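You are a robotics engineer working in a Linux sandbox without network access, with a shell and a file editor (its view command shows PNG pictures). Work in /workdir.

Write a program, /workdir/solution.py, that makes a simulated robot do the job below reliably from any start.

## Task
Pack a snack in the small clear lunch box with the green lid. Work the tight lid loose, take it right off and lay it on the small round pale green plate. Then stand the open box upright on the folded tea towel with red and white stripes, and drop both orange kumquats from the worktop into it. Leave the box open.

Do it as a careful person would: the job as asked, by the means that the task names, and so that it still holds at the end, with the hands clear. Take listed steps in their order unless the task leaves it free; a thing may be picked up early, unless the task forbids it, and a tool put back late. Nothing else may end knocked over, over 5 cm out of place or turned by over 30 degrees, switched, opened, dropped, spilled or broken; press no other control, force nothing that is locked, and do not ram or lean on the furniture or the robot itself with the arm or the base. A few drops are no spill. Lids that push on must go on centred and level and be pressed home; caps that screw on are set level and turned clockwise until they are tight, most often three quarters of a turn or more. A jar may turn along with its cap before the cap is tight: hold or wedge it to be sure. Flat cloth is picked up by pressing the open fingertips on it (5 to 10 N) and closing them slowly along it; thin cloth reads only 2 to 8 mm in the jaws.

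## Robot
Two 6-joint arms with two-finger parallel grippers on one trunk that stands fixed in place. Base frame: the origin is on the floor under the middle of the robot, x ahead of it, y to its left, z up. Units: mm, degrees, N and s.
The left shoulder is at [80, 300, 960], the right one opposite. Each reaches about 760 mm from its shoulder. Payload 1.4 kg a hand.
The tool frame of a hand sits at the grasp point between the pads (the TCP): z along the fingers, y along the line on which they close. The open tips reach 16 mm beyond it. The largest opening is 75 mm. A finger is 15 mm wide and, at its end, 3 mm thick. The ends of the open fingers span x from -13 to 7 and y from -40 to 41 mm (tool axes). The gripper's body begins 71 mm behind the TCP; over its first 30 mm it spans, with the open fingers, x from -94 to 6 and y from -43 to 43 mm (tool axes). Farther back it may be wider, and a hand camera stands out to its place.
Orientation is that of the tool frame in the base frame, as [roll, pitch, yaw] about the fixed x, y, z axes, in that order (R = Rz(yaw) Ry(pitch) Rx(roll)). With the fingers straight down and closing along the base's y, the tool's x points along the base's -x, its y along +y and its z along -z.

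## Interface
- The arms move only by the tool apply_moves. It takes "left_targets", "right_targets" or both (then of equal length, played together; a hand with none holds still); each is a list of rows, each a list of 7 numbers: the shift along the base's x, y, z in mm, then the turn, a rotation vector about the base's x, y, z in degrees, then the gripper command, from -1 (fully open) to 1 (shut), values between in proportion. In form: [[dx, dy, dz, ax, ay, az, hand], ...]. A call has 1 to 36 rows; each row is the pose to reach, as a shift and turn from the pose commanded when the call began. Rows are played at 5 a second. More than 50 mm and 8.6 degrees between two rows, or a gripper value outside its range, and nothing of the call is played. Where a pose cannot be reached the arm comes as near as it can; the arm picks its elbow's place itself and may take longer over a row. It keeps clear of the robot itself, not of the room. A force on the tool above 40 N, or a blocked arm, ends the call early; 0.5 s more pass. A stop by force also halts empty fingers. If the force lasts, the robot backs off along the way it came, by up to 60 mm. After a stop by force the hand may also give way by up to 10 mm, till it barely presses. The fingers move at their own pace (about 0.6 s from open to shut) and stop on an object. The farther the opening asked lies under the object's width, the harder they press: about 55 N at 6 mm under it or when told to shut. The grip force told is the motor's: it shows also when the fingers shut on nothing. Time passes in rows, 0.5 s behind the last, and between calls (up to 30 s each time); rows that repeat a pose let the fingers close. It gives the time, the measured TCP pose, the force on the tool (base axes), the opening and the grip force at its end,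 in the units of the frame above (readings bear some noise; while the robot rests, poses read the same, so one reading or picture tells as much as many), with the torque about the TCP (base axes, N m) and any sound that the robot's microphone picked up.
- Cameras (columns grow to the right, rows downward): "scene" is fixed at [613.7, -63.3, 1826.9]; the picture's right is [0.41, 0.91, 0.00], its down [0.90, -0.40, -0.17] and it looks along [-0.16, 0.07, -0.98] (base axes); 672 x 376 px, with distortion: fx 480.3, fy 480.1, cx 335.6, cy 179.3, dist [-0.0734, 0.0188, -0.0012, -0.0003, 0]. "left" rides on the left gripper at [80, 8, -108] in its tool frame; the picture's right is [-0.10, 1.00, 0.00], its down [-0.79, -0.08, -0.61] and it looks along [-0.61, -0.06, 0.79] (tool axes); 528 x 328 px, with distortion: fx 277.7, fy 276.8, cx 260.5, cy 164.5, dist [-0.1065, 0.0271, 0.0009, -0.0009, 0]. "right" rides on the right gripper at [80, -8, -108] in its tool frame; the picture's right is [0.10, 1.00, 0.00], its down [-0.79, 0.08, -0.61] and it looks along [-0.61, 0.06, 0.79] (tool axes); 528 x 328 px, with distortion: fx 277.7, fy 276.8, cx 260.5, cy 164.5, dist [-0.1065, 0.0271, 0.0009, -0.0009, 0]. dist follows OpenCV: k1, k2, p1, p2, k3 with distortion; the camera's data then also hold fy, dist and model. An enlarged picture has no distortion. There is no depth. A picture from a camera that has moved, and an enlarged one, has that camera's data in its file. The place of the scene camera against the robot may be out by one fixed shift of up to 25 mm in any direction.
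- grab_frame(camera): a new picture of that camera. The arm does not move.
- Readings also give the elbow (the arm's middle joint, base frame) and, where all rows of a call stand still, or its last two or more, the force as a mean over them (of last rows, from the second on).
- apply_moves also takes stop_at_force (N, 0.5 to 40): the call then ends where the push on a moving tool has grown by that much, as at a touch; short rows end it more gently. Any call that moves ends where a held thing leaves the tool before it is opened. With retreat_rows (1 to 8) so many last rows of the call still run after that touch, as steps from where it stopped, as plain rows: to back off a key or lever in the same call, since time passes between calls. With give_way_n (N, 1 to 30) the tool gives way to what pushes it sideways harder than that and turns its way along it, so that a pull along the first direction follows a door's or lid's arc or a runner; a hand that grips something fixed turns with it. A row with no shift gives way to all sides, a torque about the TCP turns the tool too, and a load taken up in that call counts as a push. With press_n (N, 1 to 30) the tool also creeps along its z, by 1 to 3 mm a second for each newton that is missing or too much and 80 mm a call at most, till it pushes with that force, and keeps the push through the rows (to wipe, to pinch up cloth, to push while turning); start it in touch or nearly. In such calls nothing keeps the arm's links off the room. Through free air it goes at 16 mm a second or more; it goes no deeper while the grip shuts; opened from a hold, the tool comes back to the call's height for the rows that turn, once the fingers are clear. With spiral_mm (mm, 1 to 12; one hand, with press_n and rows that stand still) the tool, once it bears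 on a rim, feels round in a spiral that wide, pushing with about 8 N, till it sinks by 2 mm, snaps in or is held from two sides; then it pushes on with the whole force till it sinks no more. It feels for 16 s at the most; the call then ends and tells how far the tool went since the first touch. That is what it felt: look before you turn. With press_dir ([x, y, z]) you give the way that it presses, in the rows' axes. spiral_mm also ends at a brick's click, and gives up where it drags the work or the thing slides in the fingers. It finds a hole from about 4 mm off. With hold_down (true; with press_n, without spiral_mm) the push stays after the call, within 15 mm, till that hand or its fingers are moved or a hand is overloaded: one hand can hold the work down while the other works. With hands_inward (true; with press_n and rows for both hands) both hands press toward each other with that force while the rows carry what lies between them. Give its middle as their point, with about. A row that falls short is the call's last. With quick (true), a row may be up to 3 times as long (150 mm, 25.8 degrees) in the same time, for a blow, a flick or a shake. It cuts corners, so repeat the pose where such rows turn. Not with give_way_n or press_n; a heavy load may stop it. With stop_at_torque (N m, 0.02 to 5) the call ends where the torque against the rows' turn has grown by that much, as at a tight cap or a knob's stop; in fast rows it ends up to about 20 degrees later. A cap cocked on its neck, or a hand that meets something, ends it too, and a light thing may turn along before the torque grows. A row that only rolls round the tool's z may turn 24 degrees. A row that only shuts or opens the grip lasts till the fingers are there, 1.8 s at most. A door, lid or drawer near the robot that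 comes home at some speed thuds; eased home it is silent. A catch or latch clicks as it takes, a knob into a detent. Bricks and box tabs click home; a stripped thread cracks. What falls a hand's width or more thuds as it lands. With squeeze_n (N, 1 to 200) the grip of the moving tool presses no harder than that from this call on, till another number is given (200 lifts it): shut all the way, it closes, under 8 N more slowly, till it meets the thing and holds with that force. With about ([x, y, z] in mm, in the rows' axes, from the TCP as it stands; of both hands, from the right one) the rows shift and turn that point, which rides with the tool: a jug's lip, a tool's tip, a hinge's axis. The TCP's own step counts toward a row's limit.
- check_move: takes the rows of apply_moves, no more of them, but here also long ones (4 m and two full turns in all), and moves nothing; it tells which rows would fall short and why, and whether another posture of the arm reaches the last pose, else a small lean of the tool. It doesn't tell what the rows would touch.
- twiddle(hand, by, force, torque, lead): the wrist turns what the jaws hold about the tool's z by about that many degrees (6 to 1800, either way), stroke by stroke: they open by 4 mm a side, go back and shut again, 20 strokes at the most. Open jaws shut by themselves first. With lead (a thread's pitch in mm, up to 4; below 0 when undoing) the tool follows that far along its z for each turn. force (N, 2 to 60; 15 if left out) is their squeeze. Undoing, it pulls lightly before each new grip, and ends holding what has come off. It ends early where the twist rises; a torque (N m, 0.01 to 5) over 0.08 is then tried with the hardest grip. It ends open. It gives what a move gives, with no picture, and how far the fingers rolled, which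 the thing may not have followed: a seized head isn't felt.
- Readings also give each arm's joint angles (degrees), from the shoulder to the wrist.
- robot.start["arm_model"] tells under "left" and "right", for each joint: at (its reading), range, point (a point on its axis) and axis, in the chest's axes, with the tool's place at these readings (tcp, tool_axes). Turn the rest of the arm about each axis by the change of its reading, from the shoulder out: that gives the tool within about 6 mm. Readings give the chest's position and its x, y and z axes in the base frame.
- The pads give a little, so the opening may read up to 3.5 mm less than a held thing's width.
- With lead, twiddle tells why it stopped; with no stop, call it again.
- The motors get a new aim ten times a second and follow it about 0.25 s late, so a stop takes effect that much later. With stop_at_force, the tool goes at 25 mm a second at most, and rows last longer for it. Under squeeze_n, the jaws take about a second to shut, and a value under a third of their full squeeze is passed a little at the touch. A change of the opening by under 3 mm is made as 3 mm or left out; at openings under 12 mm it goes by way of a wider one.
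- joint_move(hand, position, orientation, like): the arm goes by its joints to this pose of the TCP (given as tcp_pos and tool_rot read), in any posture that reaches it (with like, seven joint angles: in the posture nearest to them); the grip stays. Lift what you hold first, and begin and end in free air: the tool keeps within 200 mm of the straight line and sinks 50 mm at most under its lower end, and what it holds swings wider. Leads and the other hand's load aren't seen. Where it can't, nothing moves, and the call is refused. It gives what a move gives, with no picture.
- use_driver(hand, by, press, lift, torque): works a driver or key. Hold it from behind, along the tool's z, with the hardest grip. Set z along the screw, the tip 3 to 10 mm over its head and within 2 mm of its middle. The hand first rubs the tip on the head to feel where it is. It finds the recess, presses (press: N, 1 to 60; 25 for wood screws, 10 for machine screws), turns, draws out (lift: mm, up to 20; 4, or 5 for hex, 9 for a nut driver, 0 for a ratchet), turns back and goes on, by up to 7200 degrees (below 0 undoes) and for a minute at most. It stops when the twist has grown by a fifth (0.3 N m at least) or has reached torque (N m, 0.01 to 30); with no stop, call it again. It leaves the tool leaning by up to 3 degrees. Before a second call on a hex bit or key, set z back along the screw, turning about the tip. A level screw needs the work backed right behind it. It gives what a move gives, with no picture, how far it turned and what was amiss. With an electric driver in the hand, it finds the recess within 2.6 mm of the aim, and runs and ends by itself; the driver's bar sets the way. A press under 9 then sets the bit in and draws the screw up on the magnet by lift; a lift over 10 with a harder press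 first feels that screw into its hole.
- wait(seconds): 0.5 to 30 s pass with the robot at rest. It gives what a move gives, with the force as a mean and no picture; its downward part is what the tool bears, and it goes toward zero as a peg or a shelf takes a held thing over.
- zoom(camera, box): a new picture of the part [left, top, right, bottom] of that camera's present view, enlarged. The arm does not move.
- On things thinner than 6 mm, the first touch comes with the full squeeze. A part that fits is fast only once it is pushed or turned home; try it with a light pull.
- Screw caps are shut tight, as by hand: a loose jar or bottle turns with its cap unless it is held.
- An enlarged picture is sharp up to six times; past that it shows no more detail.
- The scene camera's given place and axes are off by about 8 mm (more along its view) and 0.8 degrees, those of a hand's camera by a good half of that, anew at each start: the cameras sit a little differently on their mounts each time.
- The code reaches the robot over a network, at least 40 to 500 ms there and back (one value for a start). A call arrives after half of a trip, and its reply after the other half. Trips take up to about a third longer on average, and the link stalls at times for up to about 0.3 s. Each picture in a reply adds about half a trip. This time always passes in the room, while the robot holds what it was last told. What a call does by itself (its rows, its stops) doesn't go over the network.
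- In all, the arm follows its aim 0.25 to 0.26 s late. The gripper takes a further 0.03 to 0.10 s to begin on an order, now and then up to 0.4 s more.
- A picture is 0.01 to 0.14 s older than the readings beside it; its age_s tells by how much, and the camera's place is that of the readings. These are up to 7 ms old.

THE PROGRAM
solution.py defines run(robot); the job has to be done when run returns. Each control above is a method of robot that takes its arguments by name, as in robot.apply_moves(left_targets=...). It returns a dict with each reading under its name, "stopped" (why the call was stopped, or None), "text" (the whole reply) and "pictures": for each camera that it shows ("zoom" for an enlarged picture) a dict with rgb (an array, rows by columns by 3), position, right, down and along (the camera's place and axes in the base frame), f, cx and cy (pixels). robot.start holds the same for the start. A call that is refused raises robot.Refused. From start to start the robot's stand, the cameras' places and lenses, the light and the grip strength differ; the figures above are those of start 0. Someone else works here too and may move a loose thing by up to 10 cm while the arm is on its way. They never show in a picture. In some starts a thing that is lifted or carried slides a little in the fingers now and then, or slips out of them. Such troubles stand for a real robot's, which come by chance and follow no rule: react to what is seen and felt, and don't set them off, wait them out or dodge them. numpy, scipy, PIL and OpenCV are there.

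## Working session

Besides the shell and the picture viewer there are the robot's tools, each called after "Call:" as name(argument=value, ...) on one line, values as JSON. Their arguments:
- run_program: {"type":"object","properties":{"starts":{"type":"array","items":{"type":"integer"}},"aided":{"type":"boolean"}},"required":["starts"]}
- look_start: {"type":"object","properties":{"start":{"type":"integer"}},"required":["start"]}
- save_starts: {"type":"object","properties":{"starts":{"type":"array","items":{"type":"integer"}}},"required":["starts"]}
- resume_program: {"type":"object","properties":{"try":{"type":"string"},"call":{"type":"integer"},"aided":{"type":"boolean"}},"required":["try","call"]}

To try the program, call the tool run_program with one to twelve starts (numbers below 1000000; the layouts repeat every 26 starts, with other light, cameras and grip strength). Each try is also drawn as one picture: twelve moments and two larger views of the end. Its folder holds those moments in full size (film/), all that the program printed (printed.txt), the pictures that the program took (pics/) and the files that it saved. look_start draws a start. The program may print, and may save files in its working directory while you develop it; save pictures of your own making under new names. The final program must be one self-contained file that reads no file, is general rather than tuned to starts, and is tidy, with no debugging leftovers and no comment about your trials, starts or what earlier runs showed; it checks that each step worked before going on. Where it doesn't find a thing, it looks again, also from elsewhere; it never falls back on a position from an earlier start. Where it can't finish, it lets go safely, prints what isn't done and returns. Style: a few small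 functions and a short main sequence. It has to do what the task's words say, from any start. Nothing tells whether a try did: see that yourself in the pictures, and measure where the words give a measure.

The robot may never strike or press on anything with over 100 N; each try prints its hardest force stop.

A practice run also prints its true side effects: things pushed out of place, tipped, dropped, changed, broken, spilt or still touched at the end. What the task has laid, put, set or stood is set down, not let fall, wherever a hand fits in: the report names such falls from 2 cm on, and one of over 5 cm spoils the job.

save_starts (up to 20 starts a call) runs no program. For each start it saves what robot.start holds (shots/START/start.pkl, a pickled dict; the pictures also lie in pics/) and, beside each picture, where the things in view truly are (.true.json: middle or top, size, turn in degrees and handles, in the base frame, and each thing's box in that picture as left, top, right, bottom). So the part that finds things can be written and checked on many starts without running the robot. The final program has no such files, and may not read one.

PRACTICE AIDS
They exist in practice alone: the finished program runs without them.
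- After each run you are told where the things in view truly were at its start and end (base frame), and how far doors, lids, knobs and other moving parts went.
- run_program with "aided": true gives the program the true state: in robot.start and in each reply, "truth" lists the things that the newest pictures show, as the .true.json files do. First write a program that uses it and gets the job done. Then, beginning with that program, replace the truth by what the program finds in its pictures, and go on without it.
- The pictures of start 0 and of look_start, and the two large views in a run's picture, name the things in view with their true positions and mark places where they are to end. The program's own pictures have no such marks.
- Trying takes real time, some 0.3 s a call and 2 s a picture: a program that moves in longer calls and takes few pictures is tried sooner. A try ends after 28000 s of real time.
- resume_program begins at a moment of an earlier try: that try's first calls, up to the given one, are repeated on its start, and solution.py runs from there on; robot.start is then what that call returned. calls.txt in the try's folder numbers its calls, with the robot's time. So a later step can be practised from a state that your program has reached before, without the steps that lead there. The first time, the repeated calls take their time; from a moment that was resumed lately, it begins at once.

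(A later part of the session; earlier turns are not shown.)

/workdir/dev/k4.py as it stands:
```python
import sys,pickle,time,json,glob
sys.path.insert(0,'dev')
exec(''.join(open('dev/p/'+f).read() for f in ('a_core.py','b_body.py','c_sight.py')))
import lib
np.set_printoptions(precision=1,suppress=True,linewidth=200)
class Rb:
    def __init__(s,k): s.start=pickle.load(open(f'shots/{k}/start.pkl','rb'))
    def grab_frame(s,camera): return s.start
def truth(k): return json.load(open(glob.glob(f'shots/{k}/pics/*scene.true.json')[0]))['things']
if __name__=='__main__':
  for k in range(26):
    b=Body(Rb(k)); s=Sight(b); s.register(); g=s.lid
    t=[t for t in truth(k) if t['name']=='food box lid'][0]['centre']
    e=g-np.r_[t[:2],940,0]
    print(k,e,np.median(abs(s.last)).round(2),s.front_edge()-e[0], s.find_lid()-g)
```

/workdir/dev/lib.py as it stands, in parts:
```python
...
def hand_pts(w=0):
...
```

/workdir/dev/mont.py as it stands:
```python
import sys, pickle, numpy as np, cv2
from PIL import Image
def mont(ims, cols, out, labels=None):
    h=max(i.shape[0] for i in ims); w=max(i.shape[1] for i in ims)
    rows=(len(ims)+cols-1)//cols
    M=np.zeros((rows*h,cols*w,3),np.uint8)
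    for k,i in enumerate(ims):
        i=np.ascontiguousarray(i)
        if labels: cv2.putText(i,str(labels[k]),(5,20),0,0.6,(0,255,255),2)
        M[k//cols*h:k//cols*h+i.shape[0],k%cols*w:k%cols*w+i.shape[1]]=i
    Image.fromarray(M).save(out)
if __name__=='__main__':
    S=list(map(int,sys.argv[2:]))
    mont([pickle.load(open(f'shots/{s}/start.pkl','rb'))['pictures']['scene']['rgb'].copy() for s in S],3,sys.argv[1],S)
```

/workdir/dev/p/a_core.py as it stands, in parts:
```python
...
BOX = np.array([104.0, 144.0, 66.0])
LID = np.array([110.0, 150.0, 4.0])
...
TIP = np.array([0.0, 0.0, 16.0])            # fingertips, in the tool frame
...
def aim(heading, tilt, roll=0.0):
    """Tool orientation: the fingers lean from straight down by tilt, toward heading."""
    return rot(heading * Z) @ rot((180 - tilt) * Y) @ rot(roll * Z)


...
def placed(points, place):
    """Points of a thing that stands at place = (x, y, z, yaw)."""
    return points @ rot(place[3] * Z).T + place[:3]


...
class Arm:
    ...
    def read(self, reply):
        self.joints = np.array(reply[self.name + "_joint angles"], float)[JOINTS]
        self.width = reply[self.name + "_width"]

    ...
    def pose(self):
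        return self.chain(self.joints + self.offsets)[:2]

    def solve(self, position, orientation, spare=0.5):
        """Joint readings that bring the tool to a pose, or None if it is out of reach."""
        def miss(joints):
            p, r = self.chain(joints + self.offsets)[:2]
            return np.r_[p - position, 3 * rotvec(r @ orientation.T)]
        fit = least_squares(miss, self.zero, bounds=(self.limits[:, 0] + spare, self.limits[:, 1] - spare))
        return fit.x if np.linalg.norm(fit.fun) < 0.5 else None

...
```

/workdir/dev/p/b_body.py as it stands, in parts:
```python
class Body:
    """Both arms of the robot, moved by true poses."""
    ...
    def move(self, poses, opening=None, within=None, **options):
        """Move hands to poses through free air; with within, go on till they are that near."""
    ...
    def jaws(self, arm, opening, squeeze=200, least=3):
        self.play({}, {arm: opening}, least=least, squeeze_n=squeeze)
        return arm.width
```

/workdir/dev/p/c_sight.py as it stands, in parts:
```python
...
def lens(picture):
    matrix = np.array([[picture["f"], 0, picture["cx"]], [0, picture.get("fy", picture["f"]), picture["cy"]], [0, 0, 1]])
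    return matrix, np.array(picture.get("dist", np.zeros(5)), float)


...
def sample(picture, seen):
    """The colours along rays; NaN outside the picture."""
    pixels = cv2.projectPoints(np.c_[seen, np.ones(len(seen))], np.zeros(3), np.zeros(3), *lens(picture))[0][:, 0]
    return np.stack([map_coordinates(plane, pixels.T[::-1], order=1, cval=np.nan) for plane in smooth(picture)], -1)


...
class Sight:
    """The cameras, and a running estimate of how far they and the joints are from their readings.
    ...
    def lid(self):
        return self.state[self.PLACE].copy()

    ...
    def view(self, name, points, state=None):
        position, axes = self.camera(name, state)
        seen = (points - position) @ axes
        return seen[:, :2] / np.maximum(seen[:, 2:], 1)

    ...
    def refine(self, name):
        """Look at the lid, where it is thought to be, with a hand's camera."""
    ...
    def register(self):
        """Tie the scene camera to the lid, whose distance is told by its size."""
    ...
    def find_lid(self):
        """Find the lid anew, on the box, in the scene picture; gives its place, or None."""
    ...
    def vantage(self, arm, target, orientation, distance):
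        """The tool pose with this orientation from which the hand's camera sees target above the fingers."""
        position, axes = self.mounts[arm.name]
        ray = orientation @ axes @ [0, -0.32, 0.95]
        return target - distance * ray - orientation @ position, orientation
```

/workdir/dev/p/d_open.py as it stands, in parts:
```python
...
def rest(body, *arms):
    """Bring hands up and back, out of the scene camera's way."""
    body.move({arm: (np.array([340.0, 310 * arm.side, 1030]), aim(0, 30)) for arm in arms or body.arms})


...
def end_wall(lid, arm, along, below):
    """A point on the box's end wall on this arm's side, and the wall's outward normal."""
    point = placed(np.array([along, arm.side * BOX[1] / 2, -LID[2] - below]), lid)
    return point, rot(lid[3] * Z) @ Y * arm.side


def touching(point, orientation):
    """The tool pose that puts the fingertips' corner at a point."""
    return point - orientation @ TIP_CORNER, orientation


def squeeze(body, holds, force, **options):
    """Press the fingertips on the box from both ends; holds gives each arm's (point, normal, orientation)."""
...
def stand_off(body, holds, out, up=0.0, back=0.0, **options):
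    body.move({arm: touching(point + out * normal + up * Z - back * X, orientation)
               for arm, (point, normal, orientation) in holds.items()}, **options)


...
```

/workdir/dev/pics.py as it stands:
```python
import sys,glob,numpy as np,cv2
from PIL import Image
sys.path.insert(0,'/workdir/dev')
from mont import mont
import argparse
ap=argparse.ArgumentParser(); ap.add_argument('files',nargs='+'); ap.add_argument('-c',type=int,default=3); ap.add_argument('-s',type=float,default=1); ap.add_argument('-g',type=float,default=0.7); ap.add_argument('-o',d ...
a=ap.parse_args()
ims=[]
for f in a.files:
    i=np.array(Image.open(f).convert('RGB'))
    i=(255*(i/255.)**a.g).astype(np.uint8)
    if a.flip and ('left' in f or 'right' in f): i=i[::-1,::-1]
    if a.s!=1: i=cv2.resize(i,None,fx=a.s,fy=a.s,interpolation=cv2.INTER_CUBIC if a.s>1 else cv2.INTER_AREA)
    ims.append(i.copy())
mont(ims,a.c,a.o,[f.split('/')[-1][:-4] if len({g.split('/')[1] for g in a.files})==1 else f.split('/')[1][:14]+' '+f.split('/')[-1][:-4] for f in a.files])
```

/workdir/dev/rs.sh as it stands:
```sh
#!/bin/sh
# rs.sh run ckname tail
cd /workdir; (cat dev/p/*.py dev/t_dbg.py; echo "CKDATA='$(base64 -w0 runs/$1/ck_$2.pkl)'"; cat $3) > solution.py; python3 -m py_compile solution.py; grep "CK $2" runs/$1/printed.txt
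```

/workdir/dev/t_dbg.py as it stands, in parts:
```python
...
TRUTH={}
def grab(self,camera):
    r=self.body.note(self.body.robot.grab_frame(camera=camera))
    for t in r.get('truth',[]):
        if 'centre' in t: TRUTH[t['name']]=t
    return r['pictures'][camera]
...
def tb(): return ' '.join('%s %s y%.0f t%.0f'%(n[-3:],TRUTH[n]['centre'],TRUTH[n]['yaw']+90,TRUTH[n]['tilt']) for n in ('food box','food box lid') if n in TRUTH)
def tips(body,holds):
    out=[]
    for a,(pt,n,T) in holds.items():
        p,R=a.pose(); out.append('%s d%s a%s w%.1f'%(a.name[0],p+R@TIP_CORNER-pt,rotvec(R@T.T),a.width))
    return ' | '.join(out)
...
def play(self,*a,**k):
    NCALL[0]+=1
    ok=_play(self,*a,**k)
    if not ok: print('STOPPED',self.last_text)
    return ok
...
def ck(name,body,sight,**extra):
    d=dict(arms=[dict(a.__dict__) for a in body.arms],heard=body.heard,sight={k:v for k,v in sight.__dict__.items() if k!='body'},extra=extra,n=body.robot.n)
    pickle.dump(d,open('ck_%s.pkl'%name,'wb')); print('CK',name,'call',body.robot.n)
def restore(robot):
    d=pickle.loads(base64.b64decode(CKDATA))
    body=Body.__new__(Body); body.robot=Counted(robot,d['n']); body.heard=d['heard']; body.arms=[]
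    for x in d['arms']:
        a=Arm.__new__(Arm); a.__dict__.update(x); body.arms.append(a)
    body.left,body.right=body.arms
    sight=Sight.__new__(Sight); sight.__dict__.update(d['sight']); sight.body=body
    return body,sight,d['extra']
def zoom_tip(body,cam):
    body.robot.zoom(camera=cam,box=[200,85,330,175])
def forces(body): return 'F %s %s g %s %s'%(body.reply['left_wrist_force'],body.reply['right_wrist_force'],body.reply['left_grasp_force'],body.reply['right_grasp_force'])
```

```bash
cd /workdir && cat runs/017_start0/printed.txt | tail -40; echo; cat runs/020_start0/printed.txt; ls runs/020_start0 runs/020_start0/film; cat dev/t3.py; cat shots/0/pics/*scene.true.json | head -c 3500
```

```text
CK cal call 21
lid [ 617.7 -134.6  939.4   -0.5] box [620.0, -130.0, 903.0] y0 t0 lid [620.0, -130.0, 938.0] y0 t0 
 [  0.3  -0.6   0.9  -0.9  -0.7   0.9  -1.    0.4  -0.4   2.1  -0.2   3.3   6.6  -0.   -6.1  -0.4  -0.1  -0.    1.6  -0.1  -7.9   0.1  -0.1   0.1 -13.2  -9.  -12.9  -0.    0.   -0.7]
edge 497.719069152777
goal [ 551.7 -134.6  939.4    0. ] lid [ 562.3 -133.6  939.4   -0.8] box [565.0, -130.0, 903.0] y0 t0 lid [565.0, -130.0, 938.0] y0 t0
left True 0.14 [ 562.4 -133.   940.2   -1.4] [ 0.5 -0.5  0.7 -0.8 -0.6  0.9]
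right True 0.18 [ 562.  -132.9  939.3   -1.4] [-1.  -0.2  0.   2.2 -0.2  3.3]
CK hover call 32
Traceback (most recent call last):
  File "solution.py", line 567, in run
    stand_off(body,H,14,-4,within=2)
    ~~~~~~~~~^^^^^^^^^^^^^^^^^^^^^^^
  File "solution.py", line 471, in stand_off
    body.move({arm: touching(point + out * normal + up * Z - back * X, orientation)
    ~~~~~~~~~^^^^^^^^^^^^^^^^^^^^^^^^^^^^^^^^^^^^^^^^^^^^^^^^^^^^^^^^^^^^^^^^^^^^^^
  File "solution.py", line 208, in move
    goals = {arm: arm.reach(*pose) for arm, pose in poses.items()}
                  ~~~~~~~~~^^^^^^^
  File "solution.py", line 140, in reach
    raise Failed(f"the {self.name} hand cannot reach {np.round(position)}")
<run_path>.Failed: the right hand cannot reach [ 522. -235.  921.]

P 5 l d[-2.6 -3.2  3.3] a[-0.2 -0.8 -0.9] w0.0 | r d[-3.   3.9 -0.6] a[0.1 0.4 1. ] w0.0 
      l d[-2.2 -3.2 -1.4] a[ 0.  -0.  -0.8] w21.4 | r d[-2.6  2.9 -0.9] a[0.1 0.5 0.8] w0.0 F [-0.6, 3.6, 1.5] [0.4, -3.9, -3.6] g 0.0 42.2
P 6 l d[-2.9 -3.6  5.1] a[-0.3 -0.8 -0.8] w0.0 | r d[-1.9  4.6  0. ] a[-0.1 -0.   1.1] w0.0 
      l d[-2.4 -3.  -1.4] a[ 0.3  0.3 -0.8] w22.1 | r d[-1.   3.7  0. ] a[-0.1 -0.   0.7] w0.0 F [-1.7, 5.8, 2.5] [-1.0, -6.0, -0.2] g 0.1 42.3
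P 7 l d[-2.2 -3.1  3.3] a[-0.  -0.9 -0.9] w0.0 | r d[-4.4  5.5 -0.7] a[-0.2  0.1  1.7] w0.0 
      l d[-1.  -2.8 -0.2] a[ 0.2 -0.1 -0.6] w21.4 | r d[-3.5  5.  -0.2] a[-0.2 -0.   1.5] w0.0 F [-1.0, 6.9, 0.8] [-2.2, -6.9, 2.1] g 0.1 42.7
P 8 l d[-4.5 -4.5  1.1] a[-0.  -0.6 -1.2] w0.0 | r d[-2.8  4.6 -1.1] a[-0.  -0.1  1.3] w0.0 
      l d[-4.2 -5.2 -1.3] a[ 0.2 -0.1 -1.1] w21.1 | r d[-1.9  3.8 -1.1] a[-0.  -0.1  0.9] w0.0 F [-1.0, 7.5, 2.0] [0.8, -6.9, -0.6] g 0.0 41.5
P 9 l d[-3.4 -3.9  0.5] a[ 0.1 -0.4 -0.9] w0.0 | r d[-2.5  6.2  2.2] a[-0.1 -0.2  1.3] w0.0 
      l d[-3.7 -4.7  0.4] a[ 0.4  0.1 -1.2] w21.6 | r d[-1.4  4.5  1.5] a[-0.  -0.1  0.8] w0.0 F [0.0, 8.1, -2.8] [0.9, -7.6, -0.5] g 0.1 41.9
    ['heard: pop'] 129.0
P 10 l d[-7.1 -5.   2.3] a[-0.1 -0.5 -1.6] w0.0 | r d[-1.9  5.2  0.4] a[-0.  -0.2  1.1] w0.0 
      l d[-7.2 -5.4 10.8] a[-1.  -2.1 -1.5] w21.8 | r d[-1.4  4.7  0.7] a[-0.  -0.3  0.9] w0.0 F [-1.4, 10.2, 1.7] [1.0, -9.4, -1.7] g 0.0 41.6
[ 567.4 -134.9  939.3   -1.2] box [571.0, -129.0, 903.0] y0 t0 lid [571.0, -129.0, 939.0] y0 t0
runs/020_start0:
calls.txt
film
film.png
pics
printed.txt
solution.py

runs/020_start0/film:
00_65s.png
01_70s.png
02_81s.png
03_86s.png
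04_87s.png
05_94s.png
06_105s.png
07_109s.png
08_115s.png
09_122s.png
10_133s.png
11_133s.png
def ladder(body,sight,who,lead,Ps,speed=6):
    arms=[a for a in body.arms if a.name[0] in who]
    for P in Ps:
        H=pry_holds(body,sight.lid,lead)
        stand_off(body,H,10,within=2.5,opening=0)
        squeeze(body,H,2); squeeze(body,H,P); s=tips(body,H)
        body.play({},dict.fromkeys(arms,22),least=speed); print('P',P,s,'\n     ',tips(body,H),forces(body))
        body.play({},dict.fromkeys(arms,0),least=1)
        stand_off(body,H,12,step=20)
        if 'pop' in body.heard: break
        if P%2==0: sight.find_lid()
    print(sight.find_lid(),tb())
def run(robot):
    body,sight,_=restore(robot)
    ladder(body,sight,WHO,LEAD,PS)
WHO,LEAD,PS='l',4,(5,6,7,8,9,10,12,14)
{"time_s": 0.0, "things": [{"name": "food box", "centre": [620.0, -130.0, 903.0], "size": [144.0, 104.0, 66.0], "yaw": -90.0, "tilt": 0, "foot_top_z": [870.0, 936.0]}, {"name": "folded tea towel", "centre": [660.0, 70.0, 878.0], "size": [158.0, 164.0, 17.0], "yaw": -90.0, "tilt": 0, "foot_top_z": [869.0, 887.0], "box": [361, 210, 468, 318]}, {"name": "kumquat", "centre": [530.0, -30.0, 883.0], "size": [26.0, 27.0, 25.0], "yaw": -90.0, "tilt": 0, "foot_top_z": [870.0, 895.0], "box": [331, 215, 345, 229]}, {"name": "kumquat", "centre": [529.0, 50.0, 883.0], "size": [27.0, 27.0, 26.0], "yaw": -90.0, "tilt": 0, "foot_top_z": [870.0, 896.0], "box": [369, 197, 384, 211]}, {"name": "small plate", "centre": [600.0, -330.0, 880.0], "size": [160.0, 160.0, 20.0], "yaw": -90.0, "tilt": 0, "foot_top_z": [870.0, 890.0], "box": [165, 277, 251, 365]}, {"name": "food box lid", "centre": [620.0, -130.0, 938.0], "size": [150.0, 110.0, 4.0], "yaw": -90.0, "tilt": 0, "foot_top_z": [936.0, 940.0], "box": [258, 243, 359, 334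]}, {"name": "peninsula top drawer", "centre": [737.0, 118.0, 708.0], "handles": [[498.0, 118.0, 743.0]], "moves": "slides", "axis": [-1.0, 0.0, 0.0], "now": 0.0, "shut_open": [0.0, 450.0]}, {"name": "tumbler", "centre": [845.0, 300.0, 925.0], "size": [68.0, 65.0, 110.0], "yaw": -90.0, "tilt": 0, "foot_top_z": [870.0, 980.0], "box": [546, 283, 609, 325]}]}
```

View /workdir/start0/pics/000_scene.png

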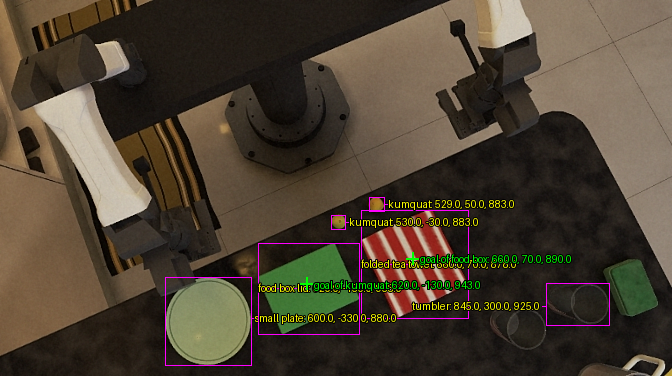

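```bash
cd /workdir && for r in 005 006 007 008 009 010 011 012 013; do echo "== $r"; grep -n "spreader\|aim(" runs/${r}_start0/solution.py | tail -n +4 | cut -c1-170 | tail -4; grep -c pop runs/${r}_start0/printed.txt; done; cat runs/020_start0/calls.txt | tail -22 | cut -c1-150
```

```text
== 005
44:    L.go([600,-30,990],aim(-60,55))
47:    Rr.go([600,-230,990],aim(15,50))
0
== 006
59:    L.go([600,-30,990],aim(-60,55))
62:    Rr.go([600,-230,990],aim(15,50))
0
== 007
93:        a.T=spreader(a.s,30,62,5); a.c=np.array([595,-130-72*a.s,924.]); a.P=a.c-a.T@tip
0
== 008
93:        a.T=spreader(a.s,30,64,12 if a.s>0 else 8); a.c=np.array([595,-130-72*a.s,924.]); a.P=a.c-a.T@tip
0
== 009
0
== 010
98:            a.T=spreader(a.s,30,58,5) if mode==0 else aim(55*a.s,55); a.c=np.array([b[0]-20,b[1]-72*a.s,916.]); a.P=a.c-a.T@tip
0
== 011
95:        T=aim(0,t,roll); c=np.array([515.,300,870]); P=c-T@tip
0
== 012
128:    dual(L,Rr,lambda a:dict(p=np.array([400,-300*a.s,1000]),R=aim(0,10),g=1))
129:    for a in (L,Rr): a.T=aim(55*a.s,55); a.c=np.array([615,-130-72*a.s,912.]); a.P=a.c-a.T@tip
138:        for a in (L,Rr): a.T=spreader2(a.s,55,82,lead-(2 if a.s>0 else 0)); a.c=np.array([b[0]-28,b[1]-72*a.s,922.]); a.P=a.c-a.T@tip
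1
== 013
129:    dual(L,Rr,lambda a:dict(p=np.array([400,-300*a.s,1000]),R=aim(0,10),g=1))
130:    for a in (L,Rr): a.T=aim(55*a.s,55); a.c=np.array([b[0]-5,b[1]-72*a.s,912.]); a.P=a.c-a.T@tip
140:        for a in (L,Rr): a.T=spreader2(a.s,55,82,2) if a.s>0 else aim(-55,55); a.c=np.array([b[0]-28,b[1]-72*a.s,922.]); a.P=a.c-a.T@tip
0
54 99.5 s apply_moves
55 101.1 s apply_moves
56 102.8 s apply_moves
57 105.2 s apply_moves
58 106.7 s apply_moves
59 108.3 s apply_moves
60 108.6 s grab_frame
61 110.0 s apply_moves
62 111.2 s apply_moves
63 112.7 s apply_moves
64 114.5 s apply_moves
65 116.9 s apply_moves
66 118.3 s apply_moves
67 120.4 s apply_moves
68 121.8 s apply_moves
69 123.1 s apply_moves
70 124.7 s apply_moves
71 126.6 s apply_moves
72 129.0 s apply_moves
73 130.4 s apply_moves
74 132.3 s apply_moves
75 132.6 s grab_frame
```

View /workdir/runs/020_start0/film/09_122s.png

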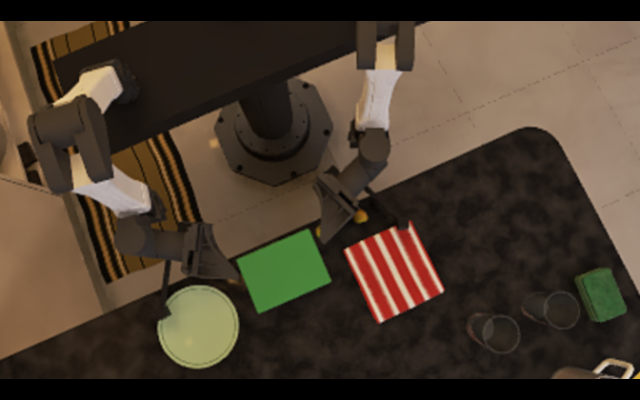

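```bash
cd /workdir && cat > dev/k8.py <<'EOF'
import sys; sys.path.insert(0,'dev')
from k4 import *
exec(open('dev/p/d_open.py').read())
b=Body(Rb(0)); lid=np.array([620,-130,940,0.])
for tilt in (76,78,80,82,84):
  for toe in (50,55,60,65):
    out=[]
    for arm in b.arms:
        pt,n=end_wall(lid,arm,24-52,11)
        roll=(4-(tilt-90)*np.sin(np.radians(toe)))/np.cos(np.radians(toe))
        T=aim(-toe*arm.side,tilt,(90-roll)*arm.side); p,R=touching(pt,T)
        P=lib.hand_pts(22)@R.T+p
        far=np.linalg.norm(P-pt,axis=1)>40
        i=np.argmin(np.where(far,P[:,2],1e9))
        q=arm.solve(p,R,spare=3)
        wall=((P-pt)@n)[(P[:,0]>565)&(P[:,2]<941)&(np.linalg.norm(P-pt,axis=1)>25)].min()
        out.append('%s low %s wall %.0f lead %.1f %s'%(arm.name[0],P[i],wall,np.degrees(np.arcsin(R[:,1]@n*np.sign(R[2,1]))),'--' if q is None else np.round(q)))
    print(tilt,toe,'%.0f'%roll,' | '.join(out))
print(b.left.limits.T)
EOF
python3 dev/k8.py
```

```text
76 50 23 l low [577.2  89.4 896.8] wall 25 lead 4.6 [ 32.  42. 100. -37.  73. -72.] | r low [ 577.2 -349.4  896.8] wall 25 lead 4.6 [ -2.  29. 120. -37.  40. -84.]
76 55 27 l low [585.8  88.9 891.2] wall 26 lead 4.8 [ 30.  42.  99. -35.  66. -69.] | r low [ 585.8 -348.9  891.2] wall 26 lead 4.8 [ -3.  30. 116. -31.  34. -85.]
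76 60 32 l low [592.5  87.3 884.4] wall 26 lead 5.1 [ 28.  43.  97. -33.  59. -66.] | r low [ 592.5 -347.3  884.4] wall 26 lead 5.1 [ -5.  32. 111. -22.  29. -85.]
76 65 39 l low [595.8  84.6 876. ] wall 25 lead 5.7 [ 26.  44.  93. -29.  53. -61.] | r low [ 595.8 -344.6  876. ] wall 25 lead 5.7 [ -6.  34. 104. -11.  24. -85.]
78 50 21 l low [580.1  89.5 896. ] wall 25 lead 4.4 [ 32.  43. 101. -41.  72. -73.] | r low [ 580.1 -349.5  896. ] wall 25 lead 4.4 [ -2.  31. 121. -43.  40. -84.]
78 55 24 l low [589.5  88.9 890.9] wall 26 lead 4.5 [ 30.  43. 100. -40.  66. -71.] | r low [ 589.5 -348.9  890.9] wall 26 lead 4.5 [ -4.  32. 117. -37.  33. -85.]
78 60 29 l low [597.2  87.2 884.5] wall 26 lead 4.8 [ 28.  43.  98. -37.  59. -69.] | r low [ 597.2 -347.2  884.5] wall 26 lead 4.8 [ -5.  33. 112. -29.  28. -85.]
78 65 35 l low [602.1  84.4 876.5] wall 26 lead 5.1 [ 26.  44.  95. -34.  52. -64.] | r low [ 602.1 -344.4  876.5] wall 26 lead 5.1 [ -6.  35. 106. -18.  22. -86.]
80 50 18 l low [531.8  14.1 893.4] wall 26 lead 4.2 [ 32.  44. 102. -46.  72. -75.] | r low [ 531.8 -274.1  893.4] wall 26 lead 4.2 [ -2.  32. 122. -48.  39. -84.]
80 55 21 l low [592.9  88.9 890.7] wall 26 lead 4.3 [ 30.  44. 101. -44.  65. -73.] | r low [ 592.9 -348.9  890.7] wall 26 lead 4.3 [ -4.  33. 119. -43.  33. -85.]
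80 60 25 l low [601.7  87.1 884.9] wall 26 lead 4.5 [ 28.  44.  99. -42.  59. -71.] | r low [ 601.7 -347.1  884.9] wall 26 lead 4.5 [ -5.  34. 114. -36.  27. -85.]
80 65 31 l low [608.1  84.2 877.5] wall 26 lead 4.7 [ 26.  45.  97. -39.  52. -67.] | r low [ 608.1 -344.2  877.5] wall 26 lead 4.7 [ -6.  36. 108. -25.  21. -86.]
82 50 16 l low [534.1  14.5 890.2] wall 26 lead 4.1 [ 32.  45. 103. -50.  72. -77.] | r low [ 534.1 -274.5  890.2] wall 26 lead 4.1 [ -2.  34. 123. -54.  38. -84.]
82 55 18 l low [538.8  18.  890.1] wall 26 lead 4.2 [ 30.  45. 102. -48.  65. -75.] | r low [ 538.8 -278.   890.1] wall 26 lead 4.2 [ -4.  35. 120. -49.  32. -85.]
82 60 22 l low [605.8  86.9 885.7] wall 26 lead 4.3 [ 28.  45. 100. -46.  58. -73.] | r low [ 605.8 -346.9  885.7] wall 26 lead 4.3 [ -5.  36. 116. -43.  26. -85.]
82 65 27 l low [613.6  84.  879. ] wall 26 lead 4.4 [ 26.  46.  98. -44.  52. -70.] | r low [ 613.6 -344.   879. ] wall 26 lead 4.4 [ -7.  37. 110. -33.  20. -86.]
84 50 13 l low [536.4  14.8 887.1] wall 26 lead 4.1 [ 32.  46. 104. -54.  72. -79.] | r low [ 536.4 -274.8  887.1] wall 26 lead 4.1 [ -3.  36. 124. -60.  38. -84.]
84 55 16 l low [541.5  18.3 887. ] wall 26 lead 4.1 [ 30.  46. 103. -53.  65. -77.] | r low [ 541.5 -278.3  887. ] wall 26 lead 4.1 [ -4.  37. 121. -56.  31. -84.]
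84 60 18 l low [609.6  86.8 886.8] wall 26 lead 4.1 [ 28.  47. 101. -51.  58. -75.] | r low [ 609.6 -346.8  886.8] wall 26 lead 4.1 [ -6.  38. 117. -50.  25. -85.]
84 65 22 l low [618.6  83.8 880.9] wall 26 lead 4.2 [ 26.  47.  99. -49.  51. -72.] | r low [ 618.6 -343.8  880.9] wall 26 lead 4.2 [ -7.  39. 112. -42.  19. -85.]
[[-148.  -88.    2.  -88.    2. -118.]
 [ 173.  118.  175.   88.  178.  118.]]
```

```bash
cd /workdir && cat > dev/k9.py <<'EOF'
import sys; sys.path.insert(0,'dev')
from k4 import *
from mont import mont
ims=[]
for k in range(26):
    b=Body(Rb(k)); s=Sight(b); s.register(); T=truth(k)
    t=[t for t in T if t['name']=='food box lid'][0]['centre']
    e=s.lid[:3]-np.r_[t[:2],940]
    pic=b.robot.start['pictures']['scene']
    xs,ys=np.arange(820.,440,-2),t[1]+np.arange(380.,-340,-2)
    g=np.stack([*np.meshgrid(xs,ys,indexing='ij'),np.full((len(xs),len(ys)),885.)],-1)+e
    im=np.nan_to_num(sample(pic,s.view('scene',g.reshape(-1,3)))).reshape(len(xs),len(ys),3)
    ims.append(im.astype(np.uint8))
    def col(p): return sample(pic,s.view('scene',np.array([p])+e))[0].round().astype(int)
    dy=t[1]+130
    print(k,'lid',col([620,t[1],940]),'plate',col([600,-330+dy,876]),'k1',col([530,-30+dy,888]),'k2',col([529,50+dy,888]),'top',col([730,-200+dy,870]),'towel',im[60:100,60:110].reshape(-1,3)[np.argsort(im[60:100,60:110,1].ravel())[[200,1800]]].round().astype(int).tolist())
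mont(ims[:16],4,'dev/v.png',[str(k) for k in range(16)])
EOF
python3 dev/k9.py
```

```text
0 lid [ 66 120  53] plate [137 143  99] k1 [144 119  38] k2 [168 122  38] top [26 22 18] towel [[146, 35, 26], [201, 176, 154]]
1 lid [ 76 132  62] plate [163 165 109] k1 [174 138  43] k2 [165 113  39] top [37 33 28] towel [[162, 40, 31], [234, 194, 164]]
2 lid [ 79 142  61] plate [172 173 119] k1 [186 150  48] k2 [187 133  41] top [35 28 23] towel [[174, 43, 31], [225, 192, 165]]
3 lid [ 74 139  64] plate [159 170 122] k1 [156 138  49] k2 [179 140  44] top [35 32 29] towel [[161, 41, 33], [208, 192, 170]]
4 lid [ 65 110  51] plate [135 135  88] k1 [136 108  34] k2 [159 112  38] top [34 31 25] towel [[135, 31, 23], [189, 160, 133]]
5 lid [ 59 104  45] plate [132 131  85] k1 [143 109  34] k2 [147  97  30] top [23 18 14] towel [[138, 31, 22], [194, 152, 125]]
6 lid [ 64 107  54] plate [133 132  91] k1 [148 114  40] k2 [146  96  37] top [35 31 28] towel [[134, 31, 24], [198, 159, 137]]
7 lid [ 64 113  50] plate [146 148  96] k1 [140 112  34] k2 [160 111  33] top [29 25 22] towel [[140, 32, 23], [198, 167, 136]]
8 lid [ 81 131  58] plate [162 159 103] k1 [170 129  41] k2 [177 115  37] top [42 35 29] towel [[171, 39, 28], [229, 187, 151]]
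9 lid [ 63 106  46] plate [54 44 35] k1 [136 101  26] k2 [157 103  31] top [31 26 22] towel [[144, 31, 21], [202, 160, 128]]
10 lid [ 76 128  58] plate [171 166 107] k1 [163 124  40] k2 [174 119  38] top [33 29 22] towel [[153, 35, 24], [209, 178, 144]]
11 lid [ 81 140  64] plate [175 177 117] k1 [184 152  51] k2 [190 132  43] top [39 33 27] towel [[177, 43, 33], [240, 204, 174]]
12 lid [ 67 120  53] plate [141 146  96] k1 [146 120  39] k2 [161 115  35] top [32 29 24] towel [[149, 35, 25], [206, 177, 143]]
13 lid [ 60 103  50] plate [132 133  90] k1 [135 104  34] k2 [143  95  32] top [26 23 22] towel [[128, 30, 24], [186, 153, 127]]
14 lid [ 67 118  58] plate [141 147 100] k1 [150 117  41] k2 [167 115  41] top [30 28 24] towel [[147, 36, 27], [206, 179, 148]]
15 lid [ 66 114  53] plate [137 140  93] k1 [153 120  40] k2 [169 113  42] top [32 28 24] towel [[149, 34, 27], [203, 172, 142]]
16 lid [ 74 131  57] plate [171 169 112] k1 [167 132  39] k2 [182 127  38] top [29 22 17] towel [[164, 38, 28], [219, 181, 151]]
17 lid [ 65 108  47] plate [144 141  89] k1 [149 113  33] k2 [151  98  35] top [29 24 21] towel [[138, 31, 20], [200, 157, 119]]
18 lid [60 98 49] plate [124 124  84] k1 [126  99  29] k2 [142  94  31] top [32 28 23] towel [[127, 29, 22], [183, 151, 124]]
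19 lid [ 65 114  50] plate [149 147  95] k1 [160 122  40] k2 [148  96  31] top [29 22 19] towel [[144, 34, 24], [210, 168, 137]]
20 lid [ 89 148  66] plate [178 172 112] k1 [202 161  59] k2 [202 136  46] top [43 36 32] towel [[193, 46, 33], [250, 207, 170]]
21 lid [ 59 100  49] plate [121 122  82] k1 [133 108  35] k2 [125  83  26] top [27 24 21] towel [[123, 27, 20], [175, 142, 123]]
22 lid [ 72 129  54] plate [156 157 101] k1 [162 129  39] k2 [169 114  34] top [30 24 20] towel [[165, 39, 28], [221, 178, 148]]
23 lid [ 62 103  46] plate [141 132  85] k1 [151 107  31] k2 [148  87  29] top [29 24 20] towel [[140, 29, 21], [198, 153, 122]]
24 lid [ 65 109  52] plate [133 134  86] k1 [143 112  34] k2 [146  97  32] top [36 31 25] towel [[136, 32, 24], [186, 160, 129]]
25 lid [ 64 109  47] plate [134 131  85] k1 [150 117  36] k2 [160 106  31] top [26 20 16] towel [[150, 33, 25], [204, 165, 133]]
```

View /workdir/dev/v.png

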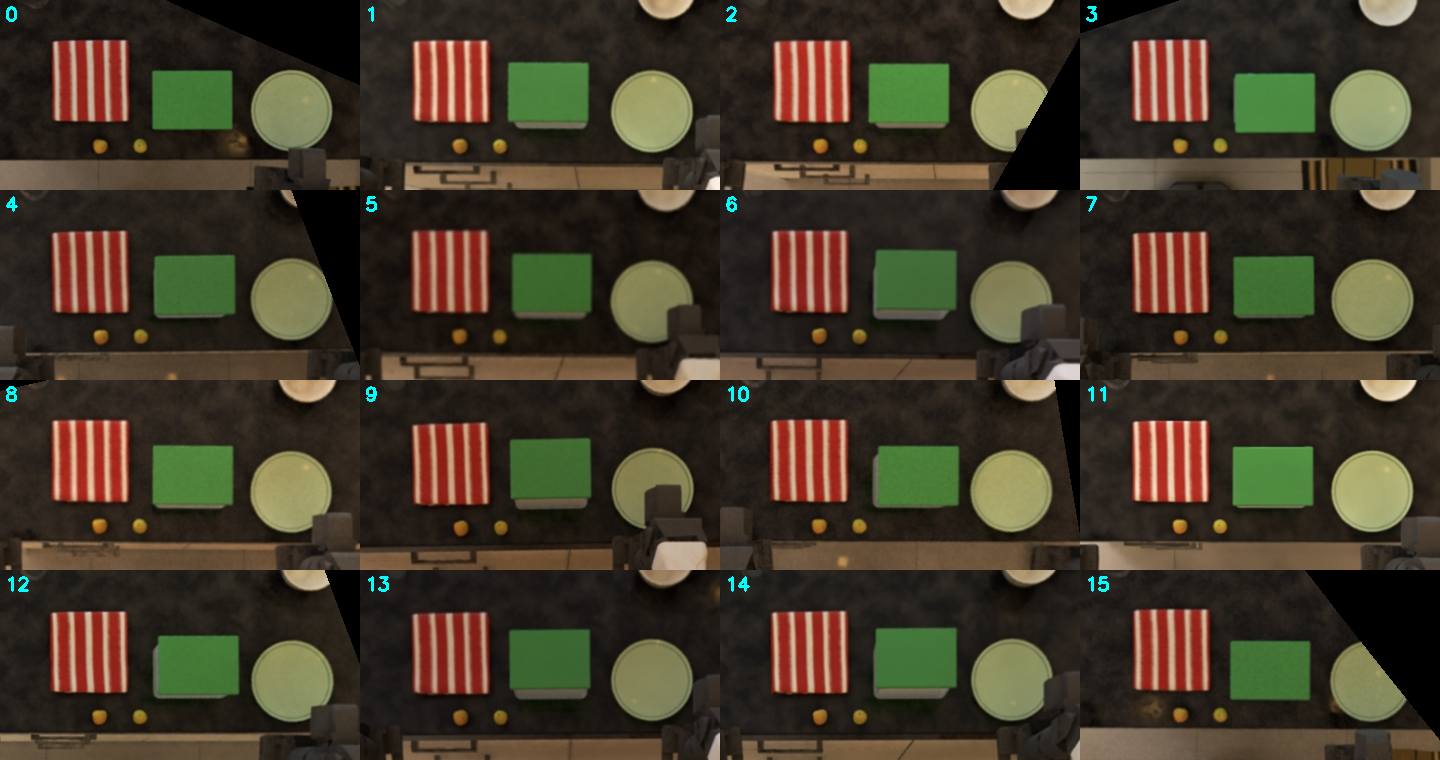

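```bash
cd /workdir && cat > dev/t4.py <<'EOF'
def holds2(body,lid,tilt,toe,lead,along=24):
    H={}
    for arm in body.arms:
        point,normal=end_wall(lid,arm,along-BOX[0]/2,11)
        if arm is body.right:
            roll=(lead-(tilt-90)*np.sin(np.radians(toe)))/np.cos(np.radians(toe))
            T=aim(lid[3]-toe*arm.side,tilt,(90-roll)*arm.side)
        else: T=aim(lid[3]-58*arm.side,72,90*arm.side)
        H[arm]=point,normal,T
    return H
def alltruth(): return {k:(v['centre'],v['yaw']) for k,v in TRUTH.items() if k in('small plate','kumquat','folded tea towel')}
def run(robot):
    body,sight,_=restore(robot)
    H=holds2(body,sight.lid,82,55,4)
    stand_off(body,H,30,55,20,opening=0)
    for a in body.arms: print(a.name,sight.refine(a.name),np.median(abs(sight.last)).round(2),sight.lid,a.offsets)
    ck('hover',body,sight)
    for P in (8,10,12,14,17,20):
        H=holds2(body,sight.lid,82,55,4)
        stand_off(body,H,10,within=2.5,opening=0)
        squeeze(body,H,2); squeeze(body,H,P); s=tips(body,H)
        body.play({},{body.right:22},least=6); print('P',P,s,'\n     ',tips(body,H),forces(body))
        if P==8: zoom_tip(body,'right'); zoom_tip(body,'left')
        body.play({},{body.right:0},least=1)
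        stand_off(body,H,12,step=20)
        print(sight.find_lid(),tb(),alltruth())
        if 'pop' in body.heard: break
    stand_off(body,H,30,55,20)
    ck('loose',body,sight)
EOF
dev/rs.sh 017_start0 cal dev/t4.py
```

```text
CK cal call 21
```

Call:
resume_program(try="runs/017_start0", call=21, aided=true)

```text
start 0: the program ran to its end; ended at 94 s after 32 calls; force stops 0; side effects: none; picture: runs/021_start0/film.png
truly, at the start (base frame, mm): food box middle [620.0, -130.0, 903.0], turned -90.0 degrees; folded tea towel middle [660.0, 70.0, 878.0], turned -90.0 degrees; kumquat middle [530.0, -30.0, 883.0], turned -90.0 degrees; kumquat middle [529.0, 50.0, 883.0], turned -90.0 degrees; small plate middle [600.0, -330.0, 880.0], turned -90.0 degrees; food box lid middle [620.0, -130.0, 938.0], turned -90.0 degrees; peninsula top drawer middle [737.0, 118.0, 708.0], slid to 0.0 (shut 0.0, open 450.0); tumbler middle [845.0, 300.0, 925.0], turned -90.0 degrees
truly, at the end (base frame, mm): food box middle [623.0, -134.0, 903.0], turned -92.0 degrees; folded tea towel middle [660.0, 70.0, 878.0], turned -90.0 degrees; kumquat middle [530.0, -30.0, 883.0], turned -90.0 degrees; kumquat middle [529.0, 50.0, 883.0], turned -90.0 degrees; small plate middle [600.0, -330.0, 880.0], turned -90.0 degrees; food box lid middle [623.0, -134.0, 939.0], turned -92.0 degrees; rice bowl middle [822.0, -350.0, 897.0], turned -90.0 degrees; tumbler middle [835.0, 180.0, 925.0], turned -90.0 degrees; tumbler middle [845.0, 300.0, 925.0], turned -90.0 degrees; colander middle [970.0, -425.0, 918.0], turned -90.0 degrees
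truly, parts that move: peninsula top drawer slides from 0 (shut) to 450 (open) mm: 0 at the start, 0 to 0 on the way, 0 at the end
left True 0.19 [ 616.9 -134.3  939.7   -0.7] [ 0.3 -0.4  0.7 -0.9 -0.6  1. ]
right True 0.14 [ 616.8 -134.4  939.3   -0.8] [-1.   0.2 -0.4  2.2 -0.4  3.3]
CK hover call 24
P 8 l d[-2.9 -6.6  5.4] a[-1.  -1.  -1.5] w0.0 | r d[-2.6  3.3  0.3] a[ 0.4 -0.3  1.3] w0.0 
      l d[-1.8 -5.5  5.3] a[-0.9 -1.1 -1.1] w0.0 | r d[-1.8  2.6  0.3] a[ 0.3 -0.2  1. ] w21.1 F [-0.3, 7.9, -2.0] [1.1, -7.0, -1.1] g 40.4 0.0
[ 618.8 -136.   939.3   -1.4] box [620.0, -132.0, 903.0] y-1 t0 lid [620.0, -132.0, 938.0] y-1 t0 {'folded tea towel': ([660.0, 70.0, 878.0], -90.0), 'kumquat': ([529.0, 50.0, 883.0], -90.0), 'small plate': ([600.0, -330.0, 880.0], -90.0)}
P 10 l d[-3.9 -5.6  1.4] a[-0.5 -0.1 -1.2] w0.0 | r d[-4.2  6.3  1.1] a[ 0.3 -0.1  1.7] w0.0 
      l d[-3.2 -4.9  1.3] a[-0.4 -0.2 -0.9] w0.0 | r d[-4.1  6.   1.2] a[ 0.  -0.3  1.7] w21.6 F [-0.8, 11.0, 0.5] [2.7, -9.2, -1.0] g 40.9 0.1
[ 620.4 -136.9  939.3   -1.4] box [622.0, -132.0, 903.0] y-1 t0 lid [622.0, -132.0, 938.0] y-1 t0 {'folded tea towel': ([660.0, 70.0, 878.0], -90.0), 'kumquat': ([529.0, 50.0, 883.0], -90.0), 'small plate': ([600.0, -330.0, 880.0], -90.0)}
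    ['heard: pop'] 88.3
P 12 l d[-4.3 -7.4  7. ] a[-0.9 -0.9 -1.6] w0.0 | r d[-3.   4.9  2.5] a[ 0.2 -0.6  1.4] w0.0 
      l d[-3.4 -7.8  9. ] a[-1.1 -1.4 -1.3] w0.0 | r d[-3.5  4.5  1.4] a[ 0.  -0.3  1.3] w21.4 F [-2.1, 10.9, 0.9] [-0.1, -11.2, -1.0] g 40.3 0.0
[ 621.8 -138.7  939.3   -2.2] box [623.0, -134.0, 903.0] y-2 t0 lid [623.0, -134.0, 939.0] y-2 t0 {'folded tea towel': ([660.0, 70.0, 878.0], -90.0), 'kumquat': ([529.0, 50.0, 883.0], -90.0), 'small plate': ([600.0, -330.0, 880.0], -90.0)}
CK loose call 53
```

```bash
cd /workdir && cat > dev/t5.py <<'EOF'
def T(n): t=TRUTH[n]; return '%s %s y%.0f t%.0f'%(n,t['centre'],t['yaw']+90,t['tilt'])
def at(point,R): return point-R@TIP,R
def st(body,a,tag):
    p,R=a.pose(); print(tag,'tip',p+R@TIP,'tilt %.1f'%np.degrees(np.arccos(-R[2,2])),'w',a.width,'F',body.reply.get(a.name+'_wrist_force'),body.reply.get(a.name+'_grasp_force'))
def run(robot):
    body,sight,_=restore(robot); r=body.right
    lid=sight.lid
    R=aim(lid[3],90,-90)
    def hold(lid,depth,up=0): return at(placed(np.array([depth-LID[0]/2,0,-2+up]),lid),R)
    body.move({body.left:(np.array([340.,310,1030]),aim(0,30)),r:hold(lid,-70,60)},opening=24)
    print(sight.refine('right'),sight.lid); lid=sight.lid
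    body.move({r:hold(lid,-12,2)},within=1.5); st(body,r,'pre'); zoom_tip(body,'right')
    body.move({r:hold(lid,7,2)},step=12); st(body,r,'touch'); zoom_tip(body,'right')
    body.jaws(r,0,25); st(body,r,'pinch'); zoom_tip(body,'right'); sight.grab('scene'); print(tb())
    body.move({r:hold(lid,-22,2)},step=15); st(body,r,'pulled')
    body.jaws(r,20); lid2=sight.find_lid(); print(lid2,tb())
    body.move({r:hold(lid2,18,1)},step=15); st(body,r,'deep')
    body.jaws(r,0,25); st(body,r,'grip'); sight.grab('right'); print(tb())
    body.move({r:hold(lid2,10,50)}); st(body,r,'lifted'); sight.grab('scene'); print(tb()); sight.grab('right')
    ck('held',body,sight)
    plate=np.array([597,-334,890.])
    def lay(angle,tilt,up=0,back=0):
        # far edge rests on the rim, the lid slopes by angle
        way=np.array([np.cos(np.radians(angle)),0,-np.sin(np.radians(angle))])
        edge=plate+[55,0,2]-110*way
        R=aim(0,90-tilt,-90)
        return at(edge+(18-back)*R[:,2]+up*Z,R)
    body.move({r:lay(10,10,30)}); st(body,r,'over'); sight.grab('scene'); sight.grab('right'); print(tb())
    body.move({r:lay(10,10,1)},within=2.5,step=15); st(body,r,'down'); sight.grab('scene'); print(tb())
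    body.jaws(r,16); sight.grab('scene'); print(tb())
    body.move({r:lay(0,30,8,6)},opening=24,step=15); st(body,r,'dipped'); sight.grab('right'); print(tb(),T('small plate'))
    body.move({r:lay(0,30,10,45)},step=15); st(body,r,'out'); sight.grab('right'); print(tb(),T('small plate'))
    rest(body,r); sight.grab('scene'); print(tb(),T('small plate'))
    ck('laid',body,sight)
    box=np.r_[lid[:2],936]
    u,v=cv2.projectPoints(np.c_[sight.view('scene',box[None]),1.0],np.zeros(3),np.zeros(3),*lens(sight.grab('scene')))[0][0,0]
    robot.zoom(camera='scene',box=[int(u-80),int(v-60),int(u+80),int(v+60)])
    l=body.left
    for h,t,d in ((-30,40,300),(0,50,220)):
        body.move({l:sight.vantage(l,box,aim(h,t),d)},opening=30); sight.grab('left')
EOF
dev/rs.sh 021_start0 loose dev/t5.py
```

```text
CK loose call 53
```

Call:
resume_program(try="runs/021_start0", call=53, aided=true)

```text
start 0: the program crashed; ended at 137 s after 34 calls; force stops 0; side effects: none; picture: runs/022_start0/film.png
truly, at the start (base frame, mm): food box middle [620.0, -130.0, 903.0], turned -90.0 degrees; folded tea towel middle [660.0, 70.0, 878.0], turned -90.0 degrees; kumquat middle [530.0, -30.0, 883.0], turned -90.0 degrees; kumquat middle [529.0, 50.0, 883.0], turned -90.0 degrees; small plate middle [600.0, -330.0, 880.0], turned -90.0 degrees; food box lid middle [620.0, -130.0, 938.0], turned -90.0 degrees; peninsula top drawer middle [737.0, 118.0, 708.0], slid to 0.0 (shut 0.0, open 450.0); tumbler middle [845.0, 300.0, 925.0], turned -90.0 degrees
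truly, at the end (base frame, mm): food box middle [620.0, -137.0, 903.0], turned -91.0 degrees; folded tea towel middle [660.0, 70.0, 878.0], turned -90.0 degrees; kumquat middle [530.0, -30.0, 883.0], turned -90.0 degrees; kumquat middle [529.0, 50.0, 883.0], turned -90.0 degrees; small plate middle [600.0, -330.0, 880.0], turned -90.0 degrees; food box lid middle [619.0, -329.0, 892.0], turned -88.0 degrees
truly, parts that move: peninsula top drawer slides from 0 (shut) to 450 (open) mm: 0 at the start, 0 to 0 on the way, 0 at the end; peninsula cupboard door turns from 0 (shut) to 88 (open) degrees: 0 at the start, 0 to 0 on the way, 0 at the end
True [ 623.1 -137.2  939.3   -3.5]
pre tip [ 556.5 -133.1  938.2] tilt 89.9 w 23.0 F [-4.3, -2.2, 4.2] 0.2
touch tip [ 575.  -134.7  944.7] tilt 90.8 w 23.0 F [-3.5, -1.7, 1.9] 0.2
pinch tip [ 575.7 -134.4  941.9] tilt 90.5 w 2.6 F [-3.0, -1.5, 2.7] 28.3
box [631.0, -135.0, 903.0] y-2 t0 lid [631.0, -134.0, 940.0] y-1 t1
pulled tip [ 547.9 -131.6  941.3] tilt 90.6 w 2.6 F [3.1, 0.6, -2.3] 28.3
[ 600.9 -140.4  939.3   -1.7] box [604.0, -134.0, 903.0] y-1 t0 lid [604.0, -134.0, 939.0] y-1 t0
deep tip [ 564.2 -138.1  941.1] tilt 90.5 w 19.4 F [-4.0, -1.5, 2.6] 0.1
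grip tip [ 565.  -137.6  940.2] tilt 90.7 w 2.6 F [-2.8, -0.8, 1.4] 28.9
box [620.0, -136.0, 903.0] y-1 t0 lid [620.0, -136.0, 940.0] y-1 t1
lifted tip [ 554.7 -139.9  982.5] tilt 89.2 w 2.6 F [2.8, 0.6, -2.4] 28.4
box [620.0, -136.0, 903.0] y-1 t0 lid [611.0, -141.0, 980.0] y-1 t1
CK held call 71
over tip [ 561.2 -336.4  934.7] tilt 79.6 w 2.6 F [3.3, 0.5, -2.8] 28.0
box [620.0, -137.0, 903.0] y-1 t0 lid [619.0, -332.0, 925.0] y1 t9
down tip [ 561.3 -334.2  909.9] tilt 79.9 w 2.9 F [1.1, 0.6, -6.8] 28.8
box [620.0, -137.0, 903.0] y-1 t0 lid [619.0, -329.0, 900.0] y2 t9
box [620.0, -137.0, 903.0] y-1 t0 lid [619.0, -329.0, 898.0] y2 t7
dipped tip [ 553.9 -334.5  896.7] tilt 60.8 w 24.2 F [-0.1, -0.5, -2.9] 0.0
box [620.0, -137.0, 903.0] y-1 t0 lid [619.0, -329.0, 892.0] y2 t0 small plate [600.0, -330.0, 880.0] y0 t0
out tip [ 518.4 -334.3  916.1] tilt 60.0 w 24.5 F [2.8, 0.0, -0.4] 0.1
box [620.0, -137.0, 903.0] y-1 t0 lid [619.0, -329.0, 892.0] y2 t0 small plate [600.0, -330.0, 880.0] y0 t0
box [620.0, -137.0, 903.0] y-1 t0 lid [619.0, -329.0, 892.0] y2 t0 small plate [600.0, -330.0, 880.0] y0 t0
CK laid call 85
Traceback (most recent call last):
  File "solution.py", line 594, in run
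    body.move({l:sight.vantage(l,box,aim(h,t),d)},opening=30); sight.grab('left')
    ~~~~~~~~~^^^^^^^^^^^^^^^^^^^^^^^^^^^^^^^^^^^^^^^^^^^^^^^^
  File "solution.py", line 208, in move
    goals = {arm: arm.reach(*pose) for arm, pose in poses.items()}
                  ~~~~~~~~~^^^^^^^
  File "solution.py", line 140, in reach
    raise Failed(f"the {self.name} hand cannot reach {np.round(position)}")
<run_path>.Failed: the left hand cannot reach [ 513.  -72. 1058.]
```

```bash
cd /workdir && ls runs/022_start0/pics/*.png | xargs -n1 basename | tr '\n' ' '; python3 dev/pics.py -c 3 -g 0.7 -s 0.9 $(ls runs/022_start0/pics/*right*.png | tail -5) $(ls runs/022_start0/pics/*zoom*.png | tail -1)
```

```text
074_right.png 076_zoom.png 078_zoom.png 081_zoom.png 082_scene.png 085_scene.png 088_right.png 091_scene.png 092_right.png 094_scene.png 095_right.png 098_scene.png 100_scene.png 102_right.png 104_right.png 107_scene.png 108_scene.png 109_zoom.png 
```

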